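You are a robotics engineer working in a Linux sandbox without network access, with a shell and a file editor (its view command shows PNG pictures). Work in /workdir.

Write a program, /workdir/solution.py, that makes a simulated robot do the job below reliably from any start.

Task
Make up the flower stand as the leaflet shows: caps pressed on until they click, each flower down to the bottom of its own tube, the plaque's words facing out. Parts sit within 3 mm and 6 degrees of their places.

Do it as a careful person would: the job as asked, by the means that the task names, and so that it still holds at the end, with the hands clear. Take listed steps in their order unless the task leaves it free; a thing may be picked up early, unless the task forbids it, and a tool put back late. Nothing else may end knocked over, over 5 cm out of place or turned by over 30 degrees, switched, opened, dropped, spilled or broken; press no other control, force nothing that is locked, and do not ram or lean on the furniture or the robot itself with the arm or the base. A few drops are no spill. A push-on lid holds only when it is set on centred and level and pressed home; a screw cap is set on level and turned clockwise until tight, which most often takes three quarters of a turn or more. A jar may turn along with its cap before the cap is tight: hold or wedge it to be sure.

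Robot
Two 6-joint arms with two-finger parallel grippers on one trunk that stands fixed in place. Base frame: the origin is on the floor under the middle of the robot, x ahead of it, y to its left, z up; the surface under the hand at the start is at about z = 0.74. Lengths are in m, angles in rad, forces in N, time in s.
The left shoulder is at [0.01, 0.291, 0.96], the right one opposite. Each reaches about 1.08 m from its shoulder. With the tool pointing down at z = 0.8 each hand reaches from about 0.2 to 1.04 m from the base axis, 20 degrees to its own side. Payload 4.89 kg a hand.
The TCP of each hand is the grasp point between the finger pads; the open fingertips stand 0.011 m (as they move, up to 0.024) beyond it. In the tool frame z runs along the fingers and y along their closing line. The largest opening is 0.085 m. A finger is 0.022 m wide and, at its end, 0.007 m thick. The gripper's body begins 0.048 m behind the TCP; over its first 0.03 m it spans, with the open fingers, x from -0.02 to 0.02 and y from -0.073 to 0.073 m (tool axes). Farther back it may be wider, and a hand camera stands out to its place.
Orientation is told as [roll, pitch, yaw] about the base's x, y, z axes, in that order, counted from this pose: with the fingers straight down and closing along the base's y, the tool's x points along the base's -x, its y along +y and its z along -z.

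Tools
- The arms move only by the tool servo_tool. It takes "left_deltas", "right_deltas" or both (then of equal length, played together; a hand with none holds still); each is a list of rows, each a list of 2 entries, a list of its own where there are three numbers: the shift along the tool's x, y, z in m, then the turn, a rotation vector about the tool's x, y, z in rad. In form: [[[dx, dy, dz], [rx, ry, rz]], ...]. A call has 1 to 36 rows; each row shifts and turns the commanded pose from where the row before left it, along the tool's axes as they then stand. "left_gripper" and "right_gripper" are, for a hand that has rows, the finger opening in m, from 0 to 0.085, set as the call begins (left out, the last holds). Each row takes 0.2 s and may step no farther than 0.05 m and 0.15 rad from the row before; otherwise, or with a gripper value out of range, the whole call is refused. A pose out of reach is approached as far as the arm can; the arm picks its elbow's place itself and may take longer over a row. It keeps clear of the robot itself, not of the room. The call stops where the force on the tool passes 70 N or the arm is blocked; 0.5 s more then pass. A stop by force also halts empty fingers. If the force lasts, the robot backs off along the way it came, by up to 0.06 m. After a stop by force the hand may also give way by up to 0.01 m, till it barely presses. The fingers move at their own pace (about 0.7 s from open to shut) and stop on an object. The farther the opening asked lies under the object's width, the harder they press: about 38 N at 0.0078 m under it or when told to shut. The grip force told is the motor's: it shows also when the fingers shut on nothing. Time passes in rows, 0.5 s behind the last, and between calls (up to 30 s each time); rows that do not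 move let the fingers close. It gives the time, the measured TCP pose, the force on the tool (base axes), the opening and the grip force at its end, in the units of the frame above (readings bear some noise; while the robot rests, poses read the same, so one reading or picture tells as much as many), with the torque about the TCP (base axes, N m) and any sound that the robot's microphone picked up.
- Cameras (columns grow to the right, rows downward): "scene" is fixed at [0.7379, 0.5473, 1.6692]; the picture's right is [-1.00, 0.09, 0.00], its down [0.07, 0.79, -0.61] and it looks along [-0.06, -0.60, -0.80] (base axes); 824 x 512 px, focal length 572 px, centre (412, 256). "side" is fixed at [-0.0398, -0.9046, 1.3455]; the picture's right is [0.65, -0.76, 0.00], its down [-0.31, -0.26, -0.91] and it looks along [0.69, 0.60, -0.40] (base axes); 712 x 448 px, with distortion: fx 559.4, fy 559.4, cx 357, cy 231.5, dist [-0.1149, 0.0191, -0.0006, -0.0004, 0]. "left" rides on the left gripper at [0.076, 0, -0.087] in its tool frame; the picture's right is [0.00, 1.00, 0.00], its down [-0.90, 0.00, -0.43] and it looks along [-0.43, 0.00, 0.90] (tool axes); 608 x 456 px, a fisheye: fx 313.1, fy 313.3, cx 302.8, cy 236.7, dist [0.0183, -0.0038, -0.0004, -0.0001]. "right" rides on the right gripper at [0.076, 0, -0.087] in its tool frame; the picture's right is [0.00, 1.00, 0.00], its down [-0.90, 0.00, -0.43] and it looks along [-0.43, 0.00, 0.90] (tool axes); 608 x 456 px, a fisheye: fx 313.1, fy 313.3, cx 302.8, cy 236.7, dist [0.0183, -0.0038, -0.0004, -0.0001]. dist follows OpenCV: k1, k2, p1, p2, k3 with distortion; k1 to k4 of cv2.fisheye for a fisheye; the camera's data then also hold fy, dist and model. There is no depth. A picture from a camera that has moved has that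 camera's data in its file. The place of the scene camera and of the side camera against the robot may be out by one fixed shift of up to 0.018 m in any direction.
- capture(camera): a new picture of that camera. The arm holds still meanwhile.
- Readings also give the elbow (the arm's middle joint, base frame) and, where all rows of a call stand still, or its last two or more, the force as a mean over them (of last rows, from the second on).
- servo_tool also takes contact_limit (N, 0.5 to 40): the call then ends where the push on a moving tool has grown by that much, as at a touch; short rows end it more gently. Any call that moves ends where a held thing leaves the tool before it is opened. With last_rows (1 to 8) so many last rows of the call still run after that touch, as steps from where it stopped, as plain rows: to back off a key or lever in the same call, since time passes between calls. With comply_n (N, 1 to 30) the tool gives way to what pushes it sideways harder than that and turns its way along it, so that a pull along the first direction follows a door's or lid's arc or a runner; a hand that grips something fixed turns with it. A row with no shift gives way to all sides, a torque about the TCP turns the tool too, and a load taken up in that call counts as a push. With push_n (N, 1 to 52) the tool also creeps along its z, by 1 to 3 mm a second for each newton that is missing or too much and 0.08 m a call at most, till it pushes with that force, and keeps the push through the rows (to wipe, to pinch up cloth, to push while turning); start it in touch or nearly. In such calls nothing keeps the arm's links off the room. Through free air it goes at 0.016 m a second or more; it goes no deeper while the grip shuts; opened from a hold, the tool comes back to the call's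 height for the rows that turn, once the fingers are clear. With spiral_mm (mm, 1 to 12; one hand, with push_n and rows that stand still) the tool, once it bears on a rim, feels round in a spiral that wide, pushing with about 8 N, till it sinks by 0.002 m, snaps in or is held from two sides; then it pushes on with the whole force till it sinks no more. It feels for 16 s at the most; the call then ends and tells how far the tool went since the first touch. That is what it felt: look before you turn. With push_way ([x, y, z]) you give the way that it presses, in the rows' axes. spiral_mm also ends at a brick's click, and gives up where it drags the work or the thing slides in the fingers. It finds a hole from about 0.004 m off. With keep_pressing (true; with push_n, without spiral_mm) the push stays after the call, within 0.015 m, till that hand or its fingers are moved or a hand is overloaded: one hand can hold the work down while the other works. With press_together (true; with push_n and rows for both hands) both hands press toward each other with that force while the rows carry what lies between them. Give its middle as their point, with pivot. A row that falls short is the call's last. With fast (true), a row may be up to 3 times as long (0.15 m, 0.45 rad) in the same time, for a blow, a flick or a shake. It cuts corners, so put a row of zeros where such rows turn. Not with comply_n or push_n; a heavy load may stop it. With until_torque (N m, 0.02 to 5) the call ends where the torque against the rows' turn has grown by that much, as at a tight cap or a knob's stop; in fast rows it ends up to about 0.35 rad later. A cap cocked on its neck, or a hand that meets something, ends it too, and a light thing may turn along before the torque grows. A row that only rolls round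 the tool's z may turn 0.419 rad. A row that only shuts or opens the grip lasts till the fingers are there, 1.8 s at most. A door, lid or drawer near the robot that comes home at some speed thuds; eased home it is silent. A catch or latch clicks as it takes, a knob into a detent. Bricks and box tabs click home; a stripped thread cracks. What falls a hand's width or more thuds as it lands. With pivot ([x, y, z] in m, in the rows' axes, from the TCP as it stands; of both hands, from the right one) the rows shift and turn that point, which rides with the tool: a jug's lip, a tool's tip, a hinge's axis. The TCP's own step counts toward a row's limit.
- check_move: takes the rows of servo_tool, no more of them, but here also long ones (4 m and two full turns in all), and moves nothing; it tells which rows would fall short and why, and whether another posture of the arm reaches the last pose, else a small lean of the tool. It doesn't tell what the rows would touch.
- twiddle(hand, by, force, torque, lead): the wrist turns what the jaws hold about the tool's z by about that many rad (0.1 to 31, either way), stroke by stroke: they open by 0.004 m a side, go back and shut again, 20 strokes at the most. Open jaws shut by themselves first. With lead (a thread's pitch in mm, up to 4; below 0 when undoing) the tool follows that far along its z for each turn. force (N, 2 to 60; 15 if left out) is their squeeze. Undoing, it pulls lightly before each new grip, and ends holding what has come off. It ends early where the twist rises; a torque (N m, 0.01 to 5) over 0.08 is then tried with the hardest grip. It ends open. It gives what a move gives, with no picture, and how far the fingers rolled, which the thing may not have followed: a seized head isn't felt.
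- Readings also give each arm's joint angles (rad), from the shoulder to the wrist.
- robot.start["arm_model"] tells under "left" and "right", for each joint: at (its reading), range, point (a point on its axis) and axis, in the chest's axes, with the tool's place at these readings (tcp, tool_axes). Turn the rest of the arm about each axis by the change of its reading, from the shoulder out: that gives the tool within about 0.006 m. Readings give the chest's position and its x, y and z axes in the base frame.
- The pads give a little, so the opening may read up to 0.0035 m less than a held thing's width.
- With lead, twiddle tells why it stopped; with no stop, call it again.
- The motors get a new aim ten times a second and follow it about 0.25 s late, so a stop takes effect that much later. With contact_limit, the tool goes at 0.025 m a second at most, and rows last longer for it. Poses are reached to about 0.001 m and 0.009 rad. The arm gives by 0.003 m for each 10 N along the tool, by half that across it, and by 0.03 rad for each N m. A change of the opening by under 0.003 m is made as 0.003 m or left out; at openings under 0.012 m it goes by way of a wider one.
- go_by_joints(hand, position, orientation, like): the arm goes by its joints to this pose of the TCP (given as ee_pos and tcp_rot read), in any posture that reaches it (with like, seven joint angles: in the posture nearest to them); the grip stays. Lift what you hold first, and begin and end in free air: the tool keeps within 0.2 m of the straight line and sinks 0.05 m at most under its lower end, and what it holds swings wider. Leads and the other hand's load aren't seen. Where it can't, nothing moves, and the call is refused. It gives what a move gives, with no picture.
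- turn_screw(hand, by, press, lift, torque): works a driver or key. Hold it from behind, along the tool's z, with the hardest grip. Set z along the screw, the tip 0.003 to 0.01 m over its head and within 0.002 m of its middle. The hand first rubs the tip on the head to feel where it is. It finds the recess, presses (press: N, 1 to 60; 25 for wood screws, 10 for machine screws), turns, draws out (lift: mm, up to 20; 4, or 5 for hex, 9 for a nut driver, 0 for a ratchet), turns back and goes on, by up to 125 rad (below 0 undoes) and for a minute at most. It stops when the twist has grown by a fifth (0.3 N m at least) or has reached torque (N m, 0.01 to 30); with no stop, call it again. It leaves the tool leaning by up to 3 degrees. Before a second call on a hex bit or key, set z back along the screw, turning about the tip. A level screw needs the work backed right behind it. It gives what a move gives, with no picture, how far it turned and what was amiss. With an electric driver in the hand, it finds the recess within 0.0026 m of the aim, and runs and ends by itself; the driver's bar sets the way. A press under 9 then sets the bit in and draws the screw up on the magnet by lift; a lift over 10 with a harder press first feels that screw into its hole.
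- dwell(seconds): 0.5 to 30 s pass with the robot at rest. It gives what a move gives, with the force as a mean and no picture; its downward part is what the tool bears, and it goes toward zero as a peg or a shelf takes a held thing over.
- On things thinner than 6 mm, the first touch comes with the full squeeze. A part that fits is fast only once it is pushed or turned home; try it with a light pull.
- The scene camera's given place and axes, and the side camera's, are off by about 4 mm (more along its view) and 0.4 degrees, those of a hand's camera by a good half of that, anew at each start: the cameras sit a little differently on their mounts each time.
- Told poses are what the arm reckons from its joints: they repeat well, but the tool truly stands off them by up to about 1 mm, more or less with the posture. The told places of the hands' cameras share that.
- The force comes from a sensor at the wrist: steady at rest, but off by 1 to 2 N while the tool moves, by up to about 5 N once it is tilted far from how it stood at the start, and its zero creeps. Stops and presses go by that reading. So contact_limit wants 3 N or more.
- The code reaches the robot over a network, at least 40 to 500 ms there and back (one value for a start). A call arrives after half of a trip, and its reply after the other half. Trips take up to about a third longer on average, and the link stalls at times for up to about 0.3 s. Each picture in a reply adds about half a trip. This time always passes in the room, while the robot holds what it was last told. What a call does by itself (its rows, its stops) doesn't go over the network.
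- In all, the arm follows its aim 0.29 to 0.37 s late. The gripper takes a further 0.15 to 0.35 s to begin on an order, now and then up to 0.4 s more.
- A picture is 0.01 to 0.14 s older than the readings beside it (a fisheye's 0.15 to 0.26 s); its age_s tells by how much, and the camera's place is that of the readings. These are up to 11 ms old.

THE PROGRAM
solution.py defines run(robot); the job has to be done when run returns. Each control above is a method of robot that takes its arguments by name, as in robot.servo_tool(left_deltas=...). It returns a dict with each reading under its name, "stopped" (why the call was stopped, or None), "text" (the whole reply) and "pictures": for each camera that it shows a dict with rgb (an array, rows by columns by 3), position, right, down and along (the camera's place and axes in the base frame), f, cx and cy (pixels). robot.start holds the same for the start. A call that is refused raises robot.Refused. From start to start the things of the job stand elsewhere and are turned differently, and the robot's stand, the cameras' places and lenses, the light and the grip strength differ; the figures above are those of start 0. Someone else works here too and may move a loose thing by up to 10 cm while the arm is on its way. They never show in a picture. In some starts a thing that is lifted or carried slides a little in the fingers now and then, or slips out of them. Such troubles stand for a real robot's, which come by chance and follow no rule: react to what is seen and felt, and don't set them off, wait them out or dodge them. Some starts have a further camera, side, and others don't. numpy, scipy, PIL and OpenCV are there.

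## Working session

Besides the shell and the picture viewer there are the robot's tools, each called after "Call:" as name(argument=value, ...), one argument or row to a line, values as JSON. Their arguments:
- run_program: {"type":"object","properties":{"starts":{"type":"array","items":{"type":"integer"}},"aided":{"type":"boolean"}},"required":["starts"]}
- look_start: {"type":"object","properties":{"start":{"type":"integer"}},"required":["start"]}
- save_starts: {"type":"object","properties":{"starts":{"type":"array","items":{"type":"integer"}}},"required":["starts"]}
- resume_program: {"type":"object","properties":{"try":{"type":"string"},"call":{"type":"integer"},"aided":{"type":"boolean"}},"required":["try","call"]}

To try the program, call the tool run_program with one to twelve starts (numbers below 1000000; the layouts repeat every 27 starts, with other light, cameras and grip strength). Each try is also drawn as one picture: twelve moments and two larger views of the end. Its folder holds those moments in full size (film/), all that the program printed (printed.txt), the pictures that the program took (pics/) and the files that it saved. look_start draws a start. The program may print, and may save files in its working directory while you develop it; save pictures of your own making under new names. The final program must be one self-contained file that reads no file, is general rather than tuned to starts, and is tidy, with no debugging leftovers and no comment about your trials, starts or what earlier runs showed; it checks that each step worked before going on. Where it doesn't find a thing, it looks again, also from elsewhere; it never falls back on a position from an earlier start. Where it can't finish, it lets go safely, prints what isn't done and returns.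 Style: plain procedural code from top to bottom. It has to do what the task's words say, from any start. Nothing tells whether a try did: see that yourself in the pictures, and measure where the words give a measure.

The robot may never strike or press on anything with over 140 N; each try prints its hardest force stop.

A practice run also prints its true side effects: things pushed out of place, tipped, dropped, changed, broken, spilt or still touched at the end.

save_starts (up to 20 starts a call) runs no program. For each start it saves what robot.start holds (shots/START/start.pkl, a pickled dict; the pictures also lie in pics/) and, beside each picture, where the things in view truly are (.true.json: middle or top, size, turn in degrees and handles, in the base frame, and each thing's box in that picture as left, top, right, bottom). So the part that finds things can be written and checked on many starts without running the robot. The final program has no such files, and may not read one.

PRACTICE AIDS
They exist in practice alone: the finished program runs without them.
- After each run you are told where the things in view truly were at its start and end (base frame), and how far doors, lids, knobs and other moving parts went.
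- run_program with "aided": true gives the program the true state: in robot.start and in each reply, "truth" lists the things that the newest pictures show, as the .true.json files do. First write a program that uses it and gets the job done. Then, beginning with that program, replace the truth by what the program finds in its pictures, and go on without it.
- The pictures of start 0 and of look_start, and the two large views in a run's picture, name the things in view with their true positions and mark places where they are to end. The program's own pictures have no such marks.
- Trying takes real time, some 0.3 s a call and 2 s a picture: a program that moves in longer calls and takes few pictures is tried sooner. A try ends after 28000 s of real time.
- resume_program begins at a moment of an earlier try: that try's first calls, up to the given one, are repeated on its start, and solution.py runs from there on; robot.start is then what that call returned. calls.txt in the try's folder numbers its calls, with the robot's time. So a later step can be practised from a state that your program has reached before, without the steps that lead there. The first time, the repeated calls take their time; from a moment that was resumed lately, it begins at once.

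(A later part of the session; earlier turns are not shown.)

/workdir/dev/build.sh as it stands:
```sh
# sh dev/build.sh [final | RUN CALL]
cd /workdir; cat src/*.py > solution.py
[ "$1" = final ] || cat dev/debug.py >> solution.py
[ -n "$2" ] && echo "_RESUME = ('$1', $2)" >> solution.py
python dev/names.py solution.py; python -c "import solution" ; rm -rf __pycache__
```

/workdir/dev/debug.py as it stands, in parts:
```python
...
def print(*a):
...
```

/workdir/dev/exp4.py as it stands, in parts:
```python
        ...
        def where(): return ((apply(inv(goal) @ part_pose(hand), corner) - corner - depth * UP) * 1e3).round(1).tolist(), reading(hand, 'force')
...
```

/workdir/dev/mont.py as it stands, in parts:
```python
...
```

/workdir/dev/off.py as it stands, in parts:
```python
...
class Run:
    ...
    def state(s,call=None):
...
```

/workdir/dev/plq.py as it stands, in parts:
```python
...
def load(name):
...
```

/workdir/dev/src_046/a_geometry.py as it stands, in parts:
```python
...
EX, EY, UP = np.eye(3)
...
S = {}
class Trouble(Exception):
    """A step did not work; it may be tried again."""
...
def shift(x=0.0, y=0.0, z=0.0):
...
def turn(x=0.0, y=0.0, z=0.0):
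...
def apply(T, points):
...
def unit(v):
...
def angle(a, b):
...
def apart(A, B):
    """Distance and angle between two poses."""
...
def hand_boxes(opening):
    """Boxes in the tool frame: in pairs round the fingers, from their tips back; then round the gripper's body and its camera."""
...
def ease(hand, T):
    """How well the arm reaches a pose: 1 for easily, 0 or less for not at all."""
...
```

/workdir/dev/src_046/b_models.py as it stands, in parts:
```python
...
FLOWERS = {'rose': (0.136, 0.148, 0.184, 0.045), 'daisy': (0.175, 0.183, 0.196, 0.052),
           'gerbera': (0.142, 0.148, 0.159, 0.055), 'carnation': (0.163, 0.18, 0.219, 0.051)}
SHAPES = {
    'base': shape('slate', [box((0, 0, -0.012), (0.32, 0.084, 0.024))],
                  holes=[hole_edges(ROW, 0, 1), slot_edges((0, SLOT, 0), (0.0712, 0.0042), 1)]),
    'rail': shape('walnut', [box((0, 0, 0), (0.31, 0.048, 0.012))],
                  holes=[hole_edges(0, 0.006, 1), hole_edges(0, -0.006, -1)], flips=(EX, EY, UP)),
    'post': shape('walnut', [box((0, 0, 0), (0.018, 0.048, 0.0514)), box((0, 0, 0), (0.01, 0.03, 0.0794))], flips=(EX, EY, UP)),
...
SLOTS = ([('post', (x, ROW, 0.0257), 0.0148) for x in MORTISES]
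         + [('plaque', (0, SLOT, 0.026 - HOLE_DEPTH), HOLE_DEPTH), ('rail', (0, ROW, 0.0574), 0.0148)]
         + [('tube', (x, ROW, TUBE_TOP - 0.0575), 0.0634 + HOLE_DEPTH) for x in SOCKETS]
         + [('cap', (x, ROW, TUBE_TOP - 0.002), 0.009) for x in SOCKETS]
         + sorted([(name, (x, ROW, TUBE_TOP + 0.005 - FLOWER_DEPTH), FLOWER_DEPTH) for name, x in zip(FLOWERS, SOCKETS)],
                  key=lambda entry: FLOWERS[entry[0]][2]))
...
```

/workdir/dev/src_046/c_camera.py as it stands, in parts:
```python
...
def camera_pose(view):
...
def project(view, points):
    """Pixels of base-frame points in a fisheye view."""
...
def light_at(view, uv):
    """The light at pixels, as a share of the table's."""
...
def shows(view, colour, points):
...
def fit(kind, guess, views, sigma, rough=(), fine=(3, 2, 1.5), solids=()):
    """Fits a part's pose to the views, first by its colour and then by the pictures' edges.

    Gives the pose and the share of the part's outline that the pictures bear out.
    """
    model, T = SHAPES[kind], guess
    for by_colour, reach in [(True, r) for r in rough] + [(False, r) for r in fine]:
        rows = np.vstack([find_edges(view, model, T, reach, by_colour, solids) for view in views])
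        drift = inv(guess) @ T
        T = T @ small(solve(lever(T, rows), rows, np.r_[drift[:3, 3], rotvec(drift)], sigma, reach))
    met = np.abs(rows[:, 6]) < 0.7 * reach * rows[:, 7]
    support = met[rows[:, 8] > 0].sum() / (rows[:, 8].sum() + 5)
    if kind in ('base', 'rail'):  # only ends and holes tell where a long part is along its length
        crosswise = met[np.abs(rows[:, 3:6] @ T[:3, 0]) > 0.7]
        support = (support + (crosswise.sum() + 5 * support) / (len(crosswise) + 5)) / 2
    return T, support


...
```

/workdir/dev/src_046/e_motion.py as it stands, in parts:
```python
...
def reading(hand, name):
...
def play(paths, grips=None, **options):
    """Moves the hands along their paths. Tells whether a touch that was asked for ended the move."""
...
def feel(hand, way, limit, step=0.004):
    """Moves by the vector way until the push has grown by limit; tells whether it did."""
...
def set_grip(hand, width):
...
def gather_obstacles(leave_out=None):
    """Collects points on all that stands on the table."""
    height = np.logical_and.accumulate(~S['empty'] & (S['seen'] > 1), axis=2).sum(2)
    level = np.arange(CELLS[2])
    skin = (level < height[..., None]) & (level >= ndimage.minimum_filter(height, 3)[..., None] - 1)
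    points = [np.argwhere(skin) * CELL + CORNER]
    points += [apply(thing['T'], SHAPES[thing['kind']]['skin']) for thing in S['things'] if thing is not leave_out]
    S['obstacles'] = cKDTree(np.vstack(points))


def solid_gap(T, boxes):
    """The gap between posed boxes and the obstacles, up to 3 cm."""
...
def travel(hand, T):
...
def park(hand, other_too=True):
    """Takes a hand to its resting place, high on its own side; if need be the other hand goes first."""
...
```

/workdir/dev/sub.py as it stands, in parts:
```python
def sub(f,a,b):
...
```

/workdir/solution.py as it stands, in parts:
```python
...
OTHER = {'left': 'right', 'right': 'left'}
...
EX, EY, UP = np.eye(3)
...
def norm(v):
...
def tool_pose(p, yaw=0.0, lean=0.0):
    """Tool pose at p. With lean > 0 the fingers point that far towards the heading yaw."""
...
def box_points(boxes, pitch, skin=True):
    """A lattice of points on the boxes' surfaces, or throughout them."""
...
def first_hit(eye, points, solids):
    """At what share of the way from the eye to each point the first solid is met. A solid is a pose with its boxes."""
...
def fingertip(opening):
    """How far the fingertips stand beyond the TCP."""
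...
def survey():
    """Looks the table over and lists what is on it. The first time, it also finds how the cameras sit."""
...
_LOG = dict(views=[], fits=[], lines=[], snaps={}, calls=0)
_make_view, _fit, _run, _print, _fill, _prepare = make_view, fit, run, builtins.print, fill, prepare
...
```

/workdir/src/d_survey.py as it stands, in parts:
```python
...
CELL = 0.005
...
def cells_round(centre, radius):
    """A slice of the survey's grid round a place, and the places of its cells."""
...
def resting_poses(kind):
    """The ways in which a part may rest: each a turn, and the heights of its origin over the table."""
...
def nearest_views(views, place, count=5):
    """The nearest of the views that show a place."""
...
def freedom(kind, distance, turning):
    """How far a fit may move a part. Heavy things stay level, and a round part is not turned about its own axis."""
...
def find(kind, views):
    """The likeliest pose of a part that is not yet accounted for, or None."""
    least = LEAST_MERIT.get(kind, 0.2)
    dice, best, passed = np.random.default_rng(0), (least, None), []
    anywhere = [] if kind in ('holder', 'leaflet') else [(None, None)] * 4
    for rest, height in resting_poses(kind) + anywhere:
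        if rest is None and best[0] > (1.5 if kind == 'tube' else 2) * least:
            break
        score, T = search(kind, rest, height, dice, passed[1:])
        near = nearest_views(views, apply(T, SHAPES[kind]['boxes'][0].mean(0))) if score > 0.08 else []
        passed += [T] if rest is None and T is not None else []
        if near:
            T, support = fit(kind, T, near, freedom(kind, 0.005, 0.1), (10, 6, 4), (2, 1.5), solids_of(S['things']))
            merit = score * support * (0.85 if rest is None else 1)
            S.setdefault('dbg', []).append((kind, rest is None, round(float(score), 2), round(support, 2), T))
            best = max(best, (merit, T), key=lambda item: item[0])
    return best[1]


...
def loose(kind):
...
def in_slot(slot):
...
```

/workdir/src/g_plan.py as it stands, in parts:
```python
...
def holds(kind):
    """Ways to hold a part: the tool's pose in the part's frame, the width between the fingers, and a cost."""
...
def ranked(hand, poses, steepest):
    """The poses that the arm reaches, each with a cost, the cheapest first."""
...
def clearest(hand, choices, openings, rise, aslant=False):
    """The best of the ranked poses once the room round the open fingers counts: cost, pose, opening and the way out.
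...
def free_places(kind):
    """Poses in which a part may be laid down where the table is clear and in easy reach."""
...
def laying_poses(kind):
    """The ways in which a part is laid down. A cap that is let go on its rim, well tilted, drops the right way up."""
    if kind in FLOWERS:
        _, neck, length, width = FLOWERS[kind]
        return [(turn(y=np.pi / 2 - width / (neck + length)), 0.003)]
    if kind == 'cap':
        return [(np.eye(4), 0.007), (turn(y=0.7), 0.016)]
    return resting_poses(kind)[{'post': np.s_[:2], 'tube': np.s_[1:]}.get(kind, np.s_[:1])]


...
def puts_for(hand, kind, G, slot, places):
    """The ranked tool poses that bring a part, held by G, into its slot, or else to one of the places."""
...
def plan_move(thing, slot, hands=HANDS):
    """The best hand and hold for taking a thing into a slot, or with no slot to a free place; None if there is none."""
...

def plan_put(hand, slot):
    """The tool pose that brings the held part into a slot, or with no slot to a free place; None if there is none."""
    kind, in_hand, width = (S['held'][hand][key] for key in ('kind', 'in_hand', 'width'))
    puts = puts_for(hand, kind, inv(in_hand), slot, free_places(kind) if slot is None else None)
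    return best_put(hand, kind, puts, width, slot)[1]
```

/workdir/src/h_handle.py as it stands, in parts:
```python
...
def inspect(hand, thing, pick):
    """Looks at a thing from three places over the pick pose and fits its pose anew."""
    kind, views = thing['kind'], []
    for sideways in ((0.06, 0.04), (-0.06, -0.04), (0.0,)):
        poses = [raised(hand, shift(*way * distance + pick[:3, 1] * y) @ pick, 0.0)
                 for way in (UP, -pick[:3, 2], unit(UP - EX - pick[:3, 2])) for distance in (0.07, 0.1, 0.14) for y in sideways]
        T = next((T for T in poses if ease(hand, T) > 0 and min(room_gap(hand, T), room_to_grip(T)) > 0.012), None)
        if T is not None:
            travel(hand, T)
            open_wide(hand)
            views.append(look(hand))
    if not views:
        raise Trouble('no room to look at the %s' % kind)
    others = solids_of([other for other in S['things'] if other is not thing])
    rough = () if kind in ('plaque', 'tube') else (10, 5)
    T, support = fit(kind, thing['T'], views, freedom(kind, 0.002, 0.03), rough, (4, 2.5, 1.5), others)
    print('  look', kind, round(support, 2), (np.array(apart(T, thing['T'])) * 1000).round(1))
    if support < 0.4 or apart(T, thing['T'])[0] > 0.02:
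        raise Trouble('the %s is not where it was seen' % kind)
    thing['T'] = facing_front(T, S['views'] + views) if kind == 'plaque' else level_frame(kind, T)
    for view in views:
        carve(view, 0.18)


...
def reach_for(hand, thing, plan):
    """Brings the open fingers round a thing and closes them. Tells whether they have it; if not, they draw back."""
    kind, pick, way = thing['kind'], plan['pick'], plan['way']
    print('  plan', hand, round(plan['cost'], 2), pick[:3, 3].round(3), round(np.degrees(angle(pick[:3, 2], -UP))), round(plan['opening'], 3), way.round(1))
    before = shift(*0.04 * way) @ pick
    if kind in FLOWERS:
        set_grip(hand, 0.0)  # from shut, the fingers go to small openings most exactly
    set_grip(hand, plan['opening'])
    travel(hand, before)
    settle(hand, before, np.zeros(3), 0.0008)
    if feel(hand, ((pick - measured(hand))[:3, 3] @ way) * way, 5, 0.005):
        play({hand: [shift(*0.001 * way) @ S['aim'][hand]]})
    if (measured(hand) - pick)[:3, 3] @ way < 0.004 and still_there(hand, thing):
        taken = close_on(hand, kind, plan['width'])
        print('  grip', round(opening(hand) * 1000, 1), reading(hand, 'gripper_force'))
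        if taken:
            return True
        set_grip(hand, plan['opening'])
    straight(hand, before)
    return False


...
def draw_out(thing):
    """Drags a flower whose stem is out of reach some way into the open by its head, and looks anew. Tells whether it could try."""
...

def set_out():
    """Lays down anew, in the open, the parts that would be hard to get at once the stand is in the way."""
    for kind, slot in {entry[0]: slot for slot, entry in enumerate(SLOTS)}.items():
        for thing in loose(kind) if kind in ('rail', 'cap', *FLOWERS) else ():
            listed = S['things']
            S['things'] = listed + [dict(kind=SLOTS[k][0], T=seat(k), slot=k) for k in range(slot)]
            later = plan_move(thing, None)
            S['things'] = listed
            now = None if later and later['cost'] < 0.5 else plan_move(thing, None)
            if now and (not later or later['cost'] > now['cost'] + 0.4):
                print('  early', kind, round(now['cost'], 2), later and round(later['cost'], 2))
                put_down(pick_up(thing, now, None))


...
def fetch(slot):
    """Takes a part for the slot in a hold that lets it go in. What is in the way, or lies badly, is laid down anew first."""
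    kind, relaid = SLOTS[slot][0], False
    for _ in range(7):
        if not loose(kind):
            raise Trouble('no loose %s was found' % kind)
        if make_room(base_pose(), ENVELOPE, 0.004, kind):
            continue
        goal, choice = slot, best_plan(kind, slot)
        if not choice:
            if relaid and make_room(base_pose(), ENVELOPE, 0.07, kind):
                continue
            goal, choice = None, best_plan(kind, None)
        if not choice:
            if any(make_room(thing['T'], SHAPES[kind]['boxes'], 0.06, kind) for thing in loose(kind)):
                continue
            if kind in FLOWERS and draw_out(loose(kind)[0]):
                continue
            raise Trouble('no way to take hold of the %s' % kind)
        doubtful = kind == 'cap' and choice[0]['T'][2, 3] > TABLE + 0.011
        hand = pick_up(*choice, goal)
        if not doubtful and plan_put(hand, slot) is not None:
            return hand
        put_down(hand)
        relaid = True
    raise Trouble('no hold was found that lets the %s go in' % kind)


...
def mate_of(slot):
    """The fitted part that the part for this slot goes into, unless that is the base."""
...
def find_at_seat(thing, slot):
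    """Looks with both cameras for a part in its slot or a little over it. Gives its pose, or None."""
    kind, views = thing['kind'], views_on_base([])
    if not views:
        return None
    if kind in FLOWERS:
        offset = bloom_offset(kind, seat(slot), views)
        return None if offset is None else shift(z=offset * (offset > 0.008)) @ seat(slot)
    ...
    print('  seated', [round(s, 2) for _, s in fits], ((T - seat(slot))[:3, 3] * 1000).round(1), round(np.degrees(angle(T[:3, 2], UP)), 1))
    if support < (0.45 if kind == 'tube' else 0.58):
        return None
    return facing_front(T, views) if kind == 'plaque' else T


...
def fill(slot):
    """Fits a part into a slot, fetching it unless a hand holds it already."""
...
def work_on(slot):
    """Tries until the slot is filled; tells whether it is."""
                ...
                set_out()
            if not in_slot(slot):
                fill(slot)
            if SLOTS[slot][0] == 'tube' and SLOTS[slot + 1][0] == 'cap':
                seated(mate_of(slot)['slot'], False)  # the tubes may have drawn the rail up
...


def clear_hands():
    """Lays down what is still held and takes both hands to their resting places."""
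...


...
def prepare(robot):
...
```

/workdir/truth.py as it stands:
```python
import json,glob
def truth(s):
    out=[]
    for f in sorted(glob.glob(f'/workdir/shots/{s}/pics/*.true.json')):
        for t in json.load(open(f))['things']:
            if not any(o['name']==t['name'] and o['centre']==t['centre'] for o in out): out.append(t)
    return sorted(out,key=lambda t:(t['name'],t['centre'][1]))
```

```bash
cd /workdir; cat > /tmp/e.py <<'E'
exec(open('/workdir/dev/sub.py').read())
sub('c_camera.py', '''    if kind in ('base', 'rail'):  # only ends and holes tell where a long part is along its length
        crosswise = met[np.abs(rows[:, 3:6] @ T[:3, 0]) > 0.7]
''', '''    if kind in ('base', 'rail', 'tube'):  # only ends and holes tell where a long part is along its length
        crosswise = met[np.abs(apply(inv(T), rows[:, :3])[:, 2]) > 0.055 if kind == 'tube' else np.abs(rows[:, 3:6] @ T[:3, 0]) > 0.7]
''')
sub('d_survey.py', '''        if near:
            T, support = fit(kind, T, near,''', '''        if near:
            T = T @ turn(x=np.pi * (kind == 'tube' and T[2, 2] < 0))  # the votes do not tell a tube's ends apart
            T, support = fit(kind, T, near,''')
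sub('h_handle.py', '''    T, support = fit(kind, thing['T'], views, freedom(kind, 0.002, 0.03), rough, (4, 2.5, 1.5), others)
    print('  look', kind, round(support, 2), (np.array(apart(T, thing['T'])) * 1000).round(1))
''', '''    guesses = [thing['T']] + [thing['T'] @ turn(x=np.pi)] * int(kind == 'tube' and thing['T'][2, 2] < 0.7)
    fits = [fit(kind, T, views, freedom(kind, 0.002, 0.03), rough, (4, 2.5, 1.5), others) for T in guesses]
    T, support = max(fits, key=lambda item: item[1])
    print('  look', kind, [round(s, 2) for _, s in fits], (np.array(apart(T, thing['T'])) * 1000).round(1))
''')
sub('h_handle.py', "if support < (0.45 if kind == 'tube' else 0.58):", "if support < (0.52 if kind == 'tube' else 0.58):")
sub('g_plan.py', "    return resting_poses(kind)[{'post': np.s_[:2], 'tube': np.s_[1:]}.get(kind, np.s_[:1])]", "    return resting_poses(kind)[{'post': np.s_[:], 'tube': np.s_[1:]}.get(kind, np.s_[:1])]")
sub('e_motion.py', '''    """Collects points on all that stands on the table."""
    height = np.logical_and.accumulate(~S['empty'] & (S['seen'] > 1), axis=2).sum(2)
''', '''    """Collects points on all that stands on the table. Round a thing that is hemmed in, the pine blocks are taken to be low."""
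    height = np.logical_and.accumulate(~S['empty'] & (S['seen'] > 1), axis=2).sum(2)
    if leave_out and leave_out.get('hemmed'):
        near = height[cells_round(leave_out['T'][:3, 3], 0.12)[0][:2]]
        near[:] = np.where(near * CELL < 0.07, np.minimum(near, 12 - 4 * leave_out['hemmed']), near)
''')
sub('h_handle.py', "    before = shift(*0.04 * way) @ pick\n", "    before = shift(*(0.07 if thing.get('hemmed') else 0.04) * way) @ pick\n")
sub('h_handle.py', '''            if kind in FLOWERS and draw_out(loose(kind)[0]):
                continue
            raise Trouble('no way to take hold of the %s' % kind)
''', '''            if kind in FLOWERS and draw_out(loose(kind)[0]):
                continue
            for thing in loose(kind):  # the pictures overstate the blocks' heights, so the fingers feel for room
                thing['hemmed'] = thing.get('hemmed', 0) + 1
            if thing['hemmed'] < 3:
                continue
            raise Trouble('no way to take hold of the %s' % kind)
''')
sub('h_handle.py', "    kind, relaid = SLOTS[slot][0], False\n    for _ in range(7):", "    kind, relaid = SLOTS[slot][0], False\n    for _ in range(9):")
sub('h_handle.py', '''            if not in_slot(slot):
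                fill(slot)
''', '''            if SLOTS[slot][0] == 'cap' and attempt == 3 and not in_slot(slot) and not work_over(mate_of(slot)):
                return False
            if not in_slot(slot):
                fill(slot)
''')
sub('h_handle.py', '''def clear_hands():''', '''def work_over(thing):
    """Checks a fitted part once more, and fits it anew if it does not sit right; tells whether it does in the end."""
    slot, thing['slot'] = thing['slot'], None
    return work_on(slot)


def clear_hands():''')
E
python /tmp/e.py; cat > /tmp/t.py <<'E'
exec(open('/workdir/dev/off.py').read())
R=Run('049_start70'); R.state(286); th=loose('post')[0]
for h in (1,2):
    th['hemmed']=h
    for slot in (1,None):
        p=plan_move(th,slot); print(h,slot,p and (round(p['cost'],2),p['pick'][:3,3].round(3),np.degrees(angle(p['pick'][:3,2],-UP)),p['opening']))
exec(open('/workdir/dev/plq.py').read())
for name in ('048_start2','048_start6','048_start8','048_start3','048_start1'):
    R,V0,V=load(name); 
    R.state(min(R.log['snaps'])); b=loose('block')[0]['T']; 
    for T in (b,b@turn(z=np.pi)):
        x, z = np.meshgrid(np.arange(-0.026, 0.026, 0.001), np.arange(-0.01, 0.025, 0.002))
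        face = apply(T, np.stack([x, np.full_like(x, -0.0015), z], -1))
        for view in nearest_views(V0,T[:3,3],8):
            facing = unit(T[:3, 3] - camera_pose(view)[:3, 3]) @ T[:3, 1]
            if facing > 0.3 and shows(view, 'usable', face).all():
                red, green, blue = np.log(light_at(view, project(view, face)).mean(1) + 0.01).T
                print(name,round(facing,2),(100*(red+blue-2*green)).round().astype(int), np.median(red-blue).round(2))
E
python /tmp/t.py
```

```text
1 1 None
1 None None
2 1 None
2 None None
048_start2 0.4 [ -6  -6  -6  -7  -8  -6  -1   5  14  18  14   7  -1  -6  -9 -10  -9  -9] 0.22
048_start2 0.39 [-11 -10 -11 -12 -11 -10  -5   3  12  17  14   5  -1  -6  -7  -7  -8  -8] 0.24
048_start2 0.55 [-12 -10 -10 -10 -10  -7  -1   6  14  18  15   7   0  -6 -10 -12 -13 -12] 0.26
048_start2 0.35 [-10  -9  -8  -7  -5  -3   0   3   5   6   4   1  -3  -6  -9 -11 -12 -13] 0.28
048_start6 0.34 [-8 -7 -6 -4 -2  0  3  6  8  9  7  5  3  0 -2 -4 -5 -5] 0.16
048_start6 0.65 [-10  -8  -7  -7  -5  -1   4  11  16  18  15   9   3  -1  -4  -5  -6  -6] 0.2
048_start8 0.31 [-10  -9  -8  -7  -6  -4  -1   2   5   5   4   2  -1  -4  -6  -8 -10 -11] 0.26
048_start3 0.36 [-11 -10  -9  -8  -8  -5  -2   0   2   3   2   0  -3  -5  -8 -10 -12 -13] 0.27
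048_start3 0.46 [-10  -9  -8  -7  -6  -4   0   4   8   8   6   2  -2  -6  -9 -10 -10 -10] 0.27
048_start1 0.46 [-7 -7 -6 -6 -4 -2  2  7 12 14 12  8  3 -1 -3 -5 -5 -5] 0.21
048_start1 0.52 [-9 -8 -8 -8 -8 -5  0  6 11 14 12  7  1 -3 -6 -7 -6 -7] 0.2
```

```bash
cd /workdir; cat > /tmp/t.py <<'E'
exec(open('/workdir/dev/off.py').read())
R=Run('049_start70'); R.state(286); th=loose('post')[0]
height = np.logical_and.accumulate(~S['empty'] & (S['seen'] > 1), axis=2).sum(2)
print(height[cells_round(th['T'][:3, 3], 0.06)[0][:2]])
th['hemmed']=2; gather_obstacles(th)
for G,width,cost in holds('post'):
    for T in th['T']@np.array(SHAPES['post']['alike'])@G:
        if T[2,2]<-0.8 and T[0,3]<0.65:
            print(width, round(np.degrees(angle(T[:3,2],-UP))), T[:3,3].round(3), [round(float(solid_gap(T,hand_boxes(width+w)))*1e3,1) for w in (0.024,0.014,0.007)], round(ease('left',T),1), len(puts_for('left','post',G,None,free_places('post'))), len(puts_for('left','post',G,1,None)))
E
python /tmp/t.py
```

```text
[[ 0  0  0  0  0  0  0  0  0  0  0  0  0  0  0  0  0  0  0  0  0  0  0  0  0]
 [ 0  0  0  0  0  0  0  0  0  0  0  0  0  0  0  0  0  0  0  0  0  0  0  0  0]
 [ 0  0  0  0  0  0  0  0  0  0  0  0  0  0  0  0  0  0  0  0  0  0  0  0  0]
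 [ 0  0  0  0  0  0  0  0  0  0  0  0  0  0  0  0  0  0  0  0  0  0  0  0  0]
 [ 0  0  0  0  0  0  0  0  0  0  0  0  0  0  0  0  0  0  0  0  0  0  0  0  0]
 [ 0  0  0  0  0  0  0  0  0  0  0  0  0  0  0  0  0  6  8  9 11 12 12 12 12]
 [ 0  0  0  0  0  0  0  0  0  0  0  0  0  0  0  0  6  7 12 12 12 12 12 12 12]
 [ 0  0  0  0  0  0  0  0  0  0  0  0  0  0  0  0 12 12 12 12 12 12 12 12 12]
 [ 0  0  0  0  0  0  0  0  0  0  0  0  0  0  0  0 12 12 12 12 12 12 12 12 12]
 [ 0  0  0  0  0  0  0  0  0  0  0  0  0  0  0  0 12 12 12 12 12 12 12 12 12]
 [ 0  0  0  0  0  0  0  0  0  0  0  0  0  0  0  0 12 12 12 12 12 12 12 12 12]
 [ 0  0  0  0  0  0  0  0  0  0  0  0  0  0  0  0 12 12 12 12 12 12 12 12 12]
 [ 0  0  0  0  0  0  0  0  0  0  0  0  0  0  0  0  0 12 12 12 12 12 12 12 12]
 [ 0  0  0  0  0  0  0  0  0  0  0  0  0  0  0  0  0 12 12 12 12 12 12 12 12]
 [ 0  0  0  0  0  0  0  0  0  0  0  0  0  0  0  0  0  0 12 12 12 12 12 12 12]
 [ 0  0  0  0  0  0  0  0  0  0  0  0  0  0  0  0  0  0 12 12 12 12 12 12 12]
 [ 0  0  0  0  0  0  0  0  0  0  0  0  0  0  0  0  0  0  0 12 12 12 12 12 12]
 [ 0  0  0  0  0  0  0  0  0  0  0  0  0  0  0  0  0  0  0 10 10 10 10 10 10]
 [ 0  0  0  0  0  0  0  0  0  0  0  0  0  0  0  0  0  0  0  7  7  7  7  6  6]
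 [ 0  0  0  0  0  0  0  0  0  0  0  0  0  0  0  0  0  0  0  4  0  0  0  0  0]
 [ 0  0  0  0  0  0  0  0  0  0  0  0  0  0  0  0  0  0  0  2  0  0  0  0  0]
 [ 0  0  0  0  0  0  0  0  0  0  0  0  0  0  0  0  0  0  0  0  0  0  0  0  0]
 [ 0  0  0  0  0  0  0  0  0  0  0  0  0  0  0  0  0  0  0  0  0  0  0  0  0]
 [ 0  0  0  0  0  0  0  0  0  0  0  0  0  0  0  0  0  0  0  0 10 10 10 11 11]
 [ 0  0  0  0  0  0  0  0  0  8  9 10 11 12 12 12 12 12 12 12 12 12 12 12 12]]
0.018 1 [0.64 0.21 0.78] [-6.2, -6.2, -6.2] 1.0 16 0
0.018 15 [0.63 0.21 0.78] [-3.9, -2.9, -1.4] 1.0 22 0
0.018 30 [0.63 0.21 0.78] [-3.0, -2.9, -1.4] 1.0 28 1
0.018 30 [0.63 0.21 0.78] [-3.0, -2.9, -1.4] 1.0 24 1
0.018 15 [0.63 0.21 0.78] [-3.9, -2.9, -1.4] 1.0 22 0
0.018 1 [0.64 0.21 0.78] [-3.0, -2.9, -1.4] 1.0 16 0
0.018 1 [0.64 0.21 0.78] [-3.0, -2.9, -1.4] 1.0 16 0
0.018 15 [0.63 0.21 0.78] [-3.9, -2.9, -1.4] 1.0 22 0
0.018 30 [0.63 0.21 0.78] [-3.0, -2.9, -1.4] 1.0 24 1
0.018 30 [0.63 0.21 0.78] [-3.0, -2.9, -1.4] 1.0 28 1
0.018 15 [0.63 0.21 0.78] [-3.9, -2.9, -1.4] 1.0 22 0
0.018 1 [0.64 0.21 0.78] [-6.2, -6.2, -6.2] 1.0 16 0
```

```bash
cd /workdir; cat > /tmp/e.py <<'E'
exec(open('/workdir/dev/sub.py').read())
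sub('e_motion.py', '''    """Collects points on all that stands on the table. Round a thing that is hemmed in, the pine blocks are taken to be low."""
    height = np.logical_and.accumulate(~S['empty'] & (S['seen'] > 1), axis=2).sum(2)
    if leave_out and leave_out.get('hemmed'):
        near = height[cells_round(leave_out['T'][:3, 3], 0.12)[0][:2]]
        near[:] = np.where(near * CELL < 0.07, np.minimum(near, 12 - 4 * leave_out['hemmed']), near)
''', '''    """Collects points on all that stands on the table."""
    height = np.logical_and.accumulate(~S['empty'] & (S['seen'] > 1), axis=2).sum(2)
''')
sub('h_handle.py', "    before = shift(*(0.07 if thing.get('hemmed') else 0.04) * way) @ pick\n", "    before = shift(*0.04 * way) @ pick\n")
sub('h_handle.py', '''            if kind in FLOWERS and draw_out(loose(kind)[0]):
                continue
            for thing in loose(kind):  # the pictures overstate the blocks' heights, so the fingers feel for room
                thing['hemmed'] = thing.get('hemmed', 0) + 1
            if thing['hemmed'] < 3:
                continue
''', '''            if kind in FLOWERS and draw_out(loose(kind)[0]) or any(nudge(thing) for thing in loose(kind)):
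                continue
''')
sub('h_handle.py', "    kind, relaid = SLOTS[slot][0], False\n    for _ in range(9):", "    kind, relaid = SLOTS[slot][0], False\n    for _ in range(7):")
sub('g_plan.py', '''def plan_put(hand, slot):''', '''def plan_nudge(thing):
    """The hand and pose for setting shut fingertips on top of a part, and the way to slide it into the open; None if there is none."""
    T, boxes = thing['T'], SHAPES[thing['kind']]['boxes']
    inner = apply(T, box_points(0.4 * boxes[:1].mean(1) + 0.6 * boxes[:1], 0.015, False))
    eye = inner.mean(0) + 10 * UP
    spots = eye + (inner - eye) * first_hit(eye, inner, [(T, boxes)])[:, None]
    hand, options = 'left' if eye[1] > 0 else 'right', []
    gather_obstacles(thing)
    for heading in np.arange(16) * np.pi / 8:
        way = apply(turn(z=heading), 0.06 * EX)
        slides = [shift(*share * way) for share in (0.0, 0.3, 0.6, 1.0)]
        room = sum(solid_gap(D @ T, boxes) for D in slides) - 0.1 * norm((eye + way)[:2] - (0.6, 0))
        options.append((room, way, slides))
    plan = None
    for _, way, slides in sorted(options, key=lambda option: -option[0])[:4]:
        poses = np.array([tool_pose(spot + fingertip(0.0) * UP, yaw) for spot in spots for yaw in np.arange(8) * np.pi / 4])
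        choices = [(cost + 10 * norm(np.cross((P[:3, 3] - inner.mean(0)) * (1, 1, 0), unit(way))), P) for cost, P in ranked(hand, poses, 0.1)
                   if all(solid_gap(D @ P, hand_boxes(0.0)) > 0.002 and ease(hand, D @ P) > 0 for D in slides)]
        pose = clearest(hand, sorted(choices, key=lambda item: item[0]), [0.0], 0.05)[1]
        if pose is not None:
            plan = hand, pose, way
            break
    gather_obstacles()
    return plan


def plan_put(hand, slot):''')
sub('h_handle.py', '''def set_out():''', '''def nudge(thing):
    """Slides a part that is hemmed in some way into the open under a light press, and looks anew. Tells whether it could try."""
    plan = plan_nudge(thing) if thing['kind'] != 'tube' or thing['T'][2, 2] < 0.7 else None
    if plan:
        hand, pose, way = plan
        print('  nudge', pose[:3, 3].round(3), way.round(3))
        park(OTHER[hand])
        set_grip(hand, 0.0)
        travel(hand, shift(z=0.03) @ pose)
        if feel(hand, -0.036 * UP, 3, 0.003):
            play({hand: [shift(z=-0.001) @ S['aim'][hand]]})
            print('  bears', reading(hand, 'force'))
            feel(hand, way, 10)
            print('  slid', reading(hand, 'force'))
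        feel(hand, 0.04 * UP, 10)
        survey()
    return bool(plan)


def set_out():''')
E
python /tmp/e.py; cat > /tmp/t.py <<'E'
exec(open('/workdir/dev/off.py').read())
R=Run('049_start70'); R.state(286); th=loose('post')[0]
t=time.time(); print(plan_nudge(th), time.time()-t)
E
python /tmp/t.py; sh dev/build.sh 049_start70 286; cat >> solution.py <<'E'

def _run(robot):
    prepare(robot)
    work_on(1)
    _print('\n'.join(l for l in _LOG['lines'] if 'base [' not in l))
E
```

```text
('left', array([[-0.71,  0.71,  0.  ,  0.65],
       [ 0.71,  0.71,  0.  ,  0.21],
       [ 0.  ,  0.  , -1.  ,  0.81],
       [ 0.  ,  0.  ,  0.  ,  1.  ]]), array([-0.02, -0.06,  0.  ])) 1.5831215381622314
```

Call:
resume_program(
  try="049_start70",
  call=286,
)

```text
start 70: the program ran to its end; ended at 663 s after 98 calls; force stops 0; side effects: none; picture: runs/050_start70/film.png
truly, at the start (base frame, m): slate stand base middle [0.508, 0.092, 0.752], turned 178.0 degrees; stand post middle [0.617, 0.199, 0.78], turned 112.0 degrees; stand post middle [0.772, 0.471, 0.78], turned 149.0 degrees; top rail middle [0.452, -0.128, 0.746], turned -96.0 degrees; water tube middle [0.719, 0.392, 0.805], turned -85.0 degrees; short rose middle [0.825, -0.341, 0.752], turned 151.0 degrees; water tube middle [0.724, 0.332, 0.805], turned -85.0 degrees; short daisy middle [0.546, -0.408, 0.754], turned -74.0 degrees; water tube middle [0.73, 0.273, 0.805], turned -85.0 degrees; short gerbera middle [0.709, -0.119, 0.755], turned 161.0 degrees; water tube middle [0.735, 0.213, 0.805], turned -85.0 degrees; short carnation middle [0.724, 0.063, 0.754], turned -10.0 degrees; gift plaque middle [0.55, -0.148, 0.772], turned -105.0 degrees; tube cap middle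 [0.549, 0.241, 0.747], turned -160.0 degrees; tube cap middle [0.552, 0.329, 0.747], turned 5.0 degrees; tube cap middle [0.479, 0.187, 0.747], turned 1.0 degrees
truly, at the end (base frame, m): slate stand base middle [0.508, 0.092, 0.752], turned 178.0 degrees; stand post middle [0.371, 0.088, 0.79], turned -2.0 degrees; stand post middle [0.644, 0.079, 0.79], turned -2.0 degrees; top rail middle [0.452, -0.128, 0.746], turned -96.0 degrees; water tube middle [0.719, 0.392, 0.805], turned -85.0 degrees; short rose middle [0.825, -0.341, 0.752], turned 151.0 degrees; water tube middle [0.725, 0.333, 0.805], turned -85.0 degrees; short daisy middle [0.546, -0.408, 0.754], turned -74.0 degrees; water tube middle [0.73, 0.273, 0.805], turned -85.0 degrees; short gerbera middle [0.709, -0.119, 0.755], turned 161.0 degrees; water tube middle [0.735, 0.213, 0.805], turned -85.0 degrees; short carnation middle [0.724, 0.063, 0.754], turned -10.0 degrees; gift plaque middle [0.55, -0.148, 0.772], turned -105.0 degrees; tube cap middle [0.532, 0.49, 0.747], turned -129.0 degrees; tube cap middle [0.552, 0.329, 0.747], turned 5.0 degrees; tube cap middle [0.479, 0.187, 0.747], turned 1.0 degrees
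FILL 1 post call 286 t 493
  nudge [0.645 0.206 0.813] [-0.023 -0.055  0.   ]
  bears [-0.8, 0.3, 3.7]
  slid [-0.4, 0.9, 4.0]
  base found 0.95
  missing []
  short 3.5 3 [-0.2, -0.5, 0.4]
  look post [(0.82)] [1.  6.5]
  plan left 0.43 [0.64  0.166 0.777] 15 0.025 [0. 0. 1.]
  there 30 0.71
  grip 17.9 36.9
  put down [ 0.572 -0.032  0.776] 15
  look post [(0.94)] [1.7 5.5]
  plan right 1.45 [ 0.547 -0.006  0.775] 30 0.042 [0. 0. 1.]
  short 3.1 2 [-0.1, -1.0, -0.9]
  there 58 0.88
  grip 17.9 36.5
  put 60 0
  measure 0.43 [  0.1 -18.2   1.2] [73.  -1.5  0.3]
  measure 0.81 [ -0.2 -13.5   2.5] [-228.1    2.2   -3.3]
  lower True 0.8 [-3.3, 0.7, 3.6] 17.9
  seated [(0.81), (0.64), (0.53)] [-0.1 -0.   0.8] 0.3
placed 2 cpu 26 MB 298 |
```

```bash
cd /workdir && wc -l src/*.py && ls dev runs | head -150
```

```text
   191 src/a_geometry.py
   101 src/b_models.py
   232 src/c_camera.py
   225 src/d_survey.py
   344 src/e_motion.py
   191 src/f_stock.py
   234 src/g_plan.py
   723 src/h_handle.py
  2241 total
dev:
base.py
build.sh
cal1.py
cam.py
col1.py
col2.py
col3.py
collect.py
debug.py
exp1.py
exp10.py
exp11.py
exp12.py
exp2.py
exp20.py
exp21.py
exp22.py
exp23.py
exp3.py
exp4.py
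exp5.py
exp6.py
exp7.py
exp8.py
exp9.py
fit.py
helpers.py
kin.py
m1.py
mont.py
names.py
off.py
plq.py
solution_043.py
solution_046.py
solution_049.py
src_046
stats.py
sub.py
t1.py
t2.py
t3.py
t4.py
t5.py
t6.py
t_stock.py

runs:
003_start1
004_start0
005_start0
006_start0
007_start0
007_start11
008_start1
009_start3
010_start14
010_start16
010_start17
010_start20
010_start24
010_start25
010_start26
010_start27
010_start5
010_start9
011_start0
012_start0
013_start2
014_start1
014_start2
014_start3
014_start4
015_start4
016_start4
017_start4
018_start1
018_start2
018_start3
018_start4
019_start2
020_start2
021_start2
022_start2
023_start2
024_start2
025_start2
026_start1
026_start2
026_start3
026_start4
027_start1
027_start2
027_start3
027_start4
028_start1
028_start10
028_start12
028_start3
028_start4
028_start6
028_start7
028_start8
029_start6
029_start7
030_start6
031_start1
031_start3
031_start4
031_start6
032_start1
033_start4
034_start4
035_start3
035_start4
035_start6
035_start7
036_start0
036_start13
036_start16
036_start17
036_start25
036_start26
036_start5
036_start9
037_start0
037_start13
037_start16
037_start26
038_start16
038_start26
039_start1
039_start16
039_start26
039_start3
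040_start16
041_start28
041_start29
041_start35
041_start37
041_start39
041_start41
041_start42
041_start45
042_start43
042_start46
042_start47
042_start48
042_start49
```

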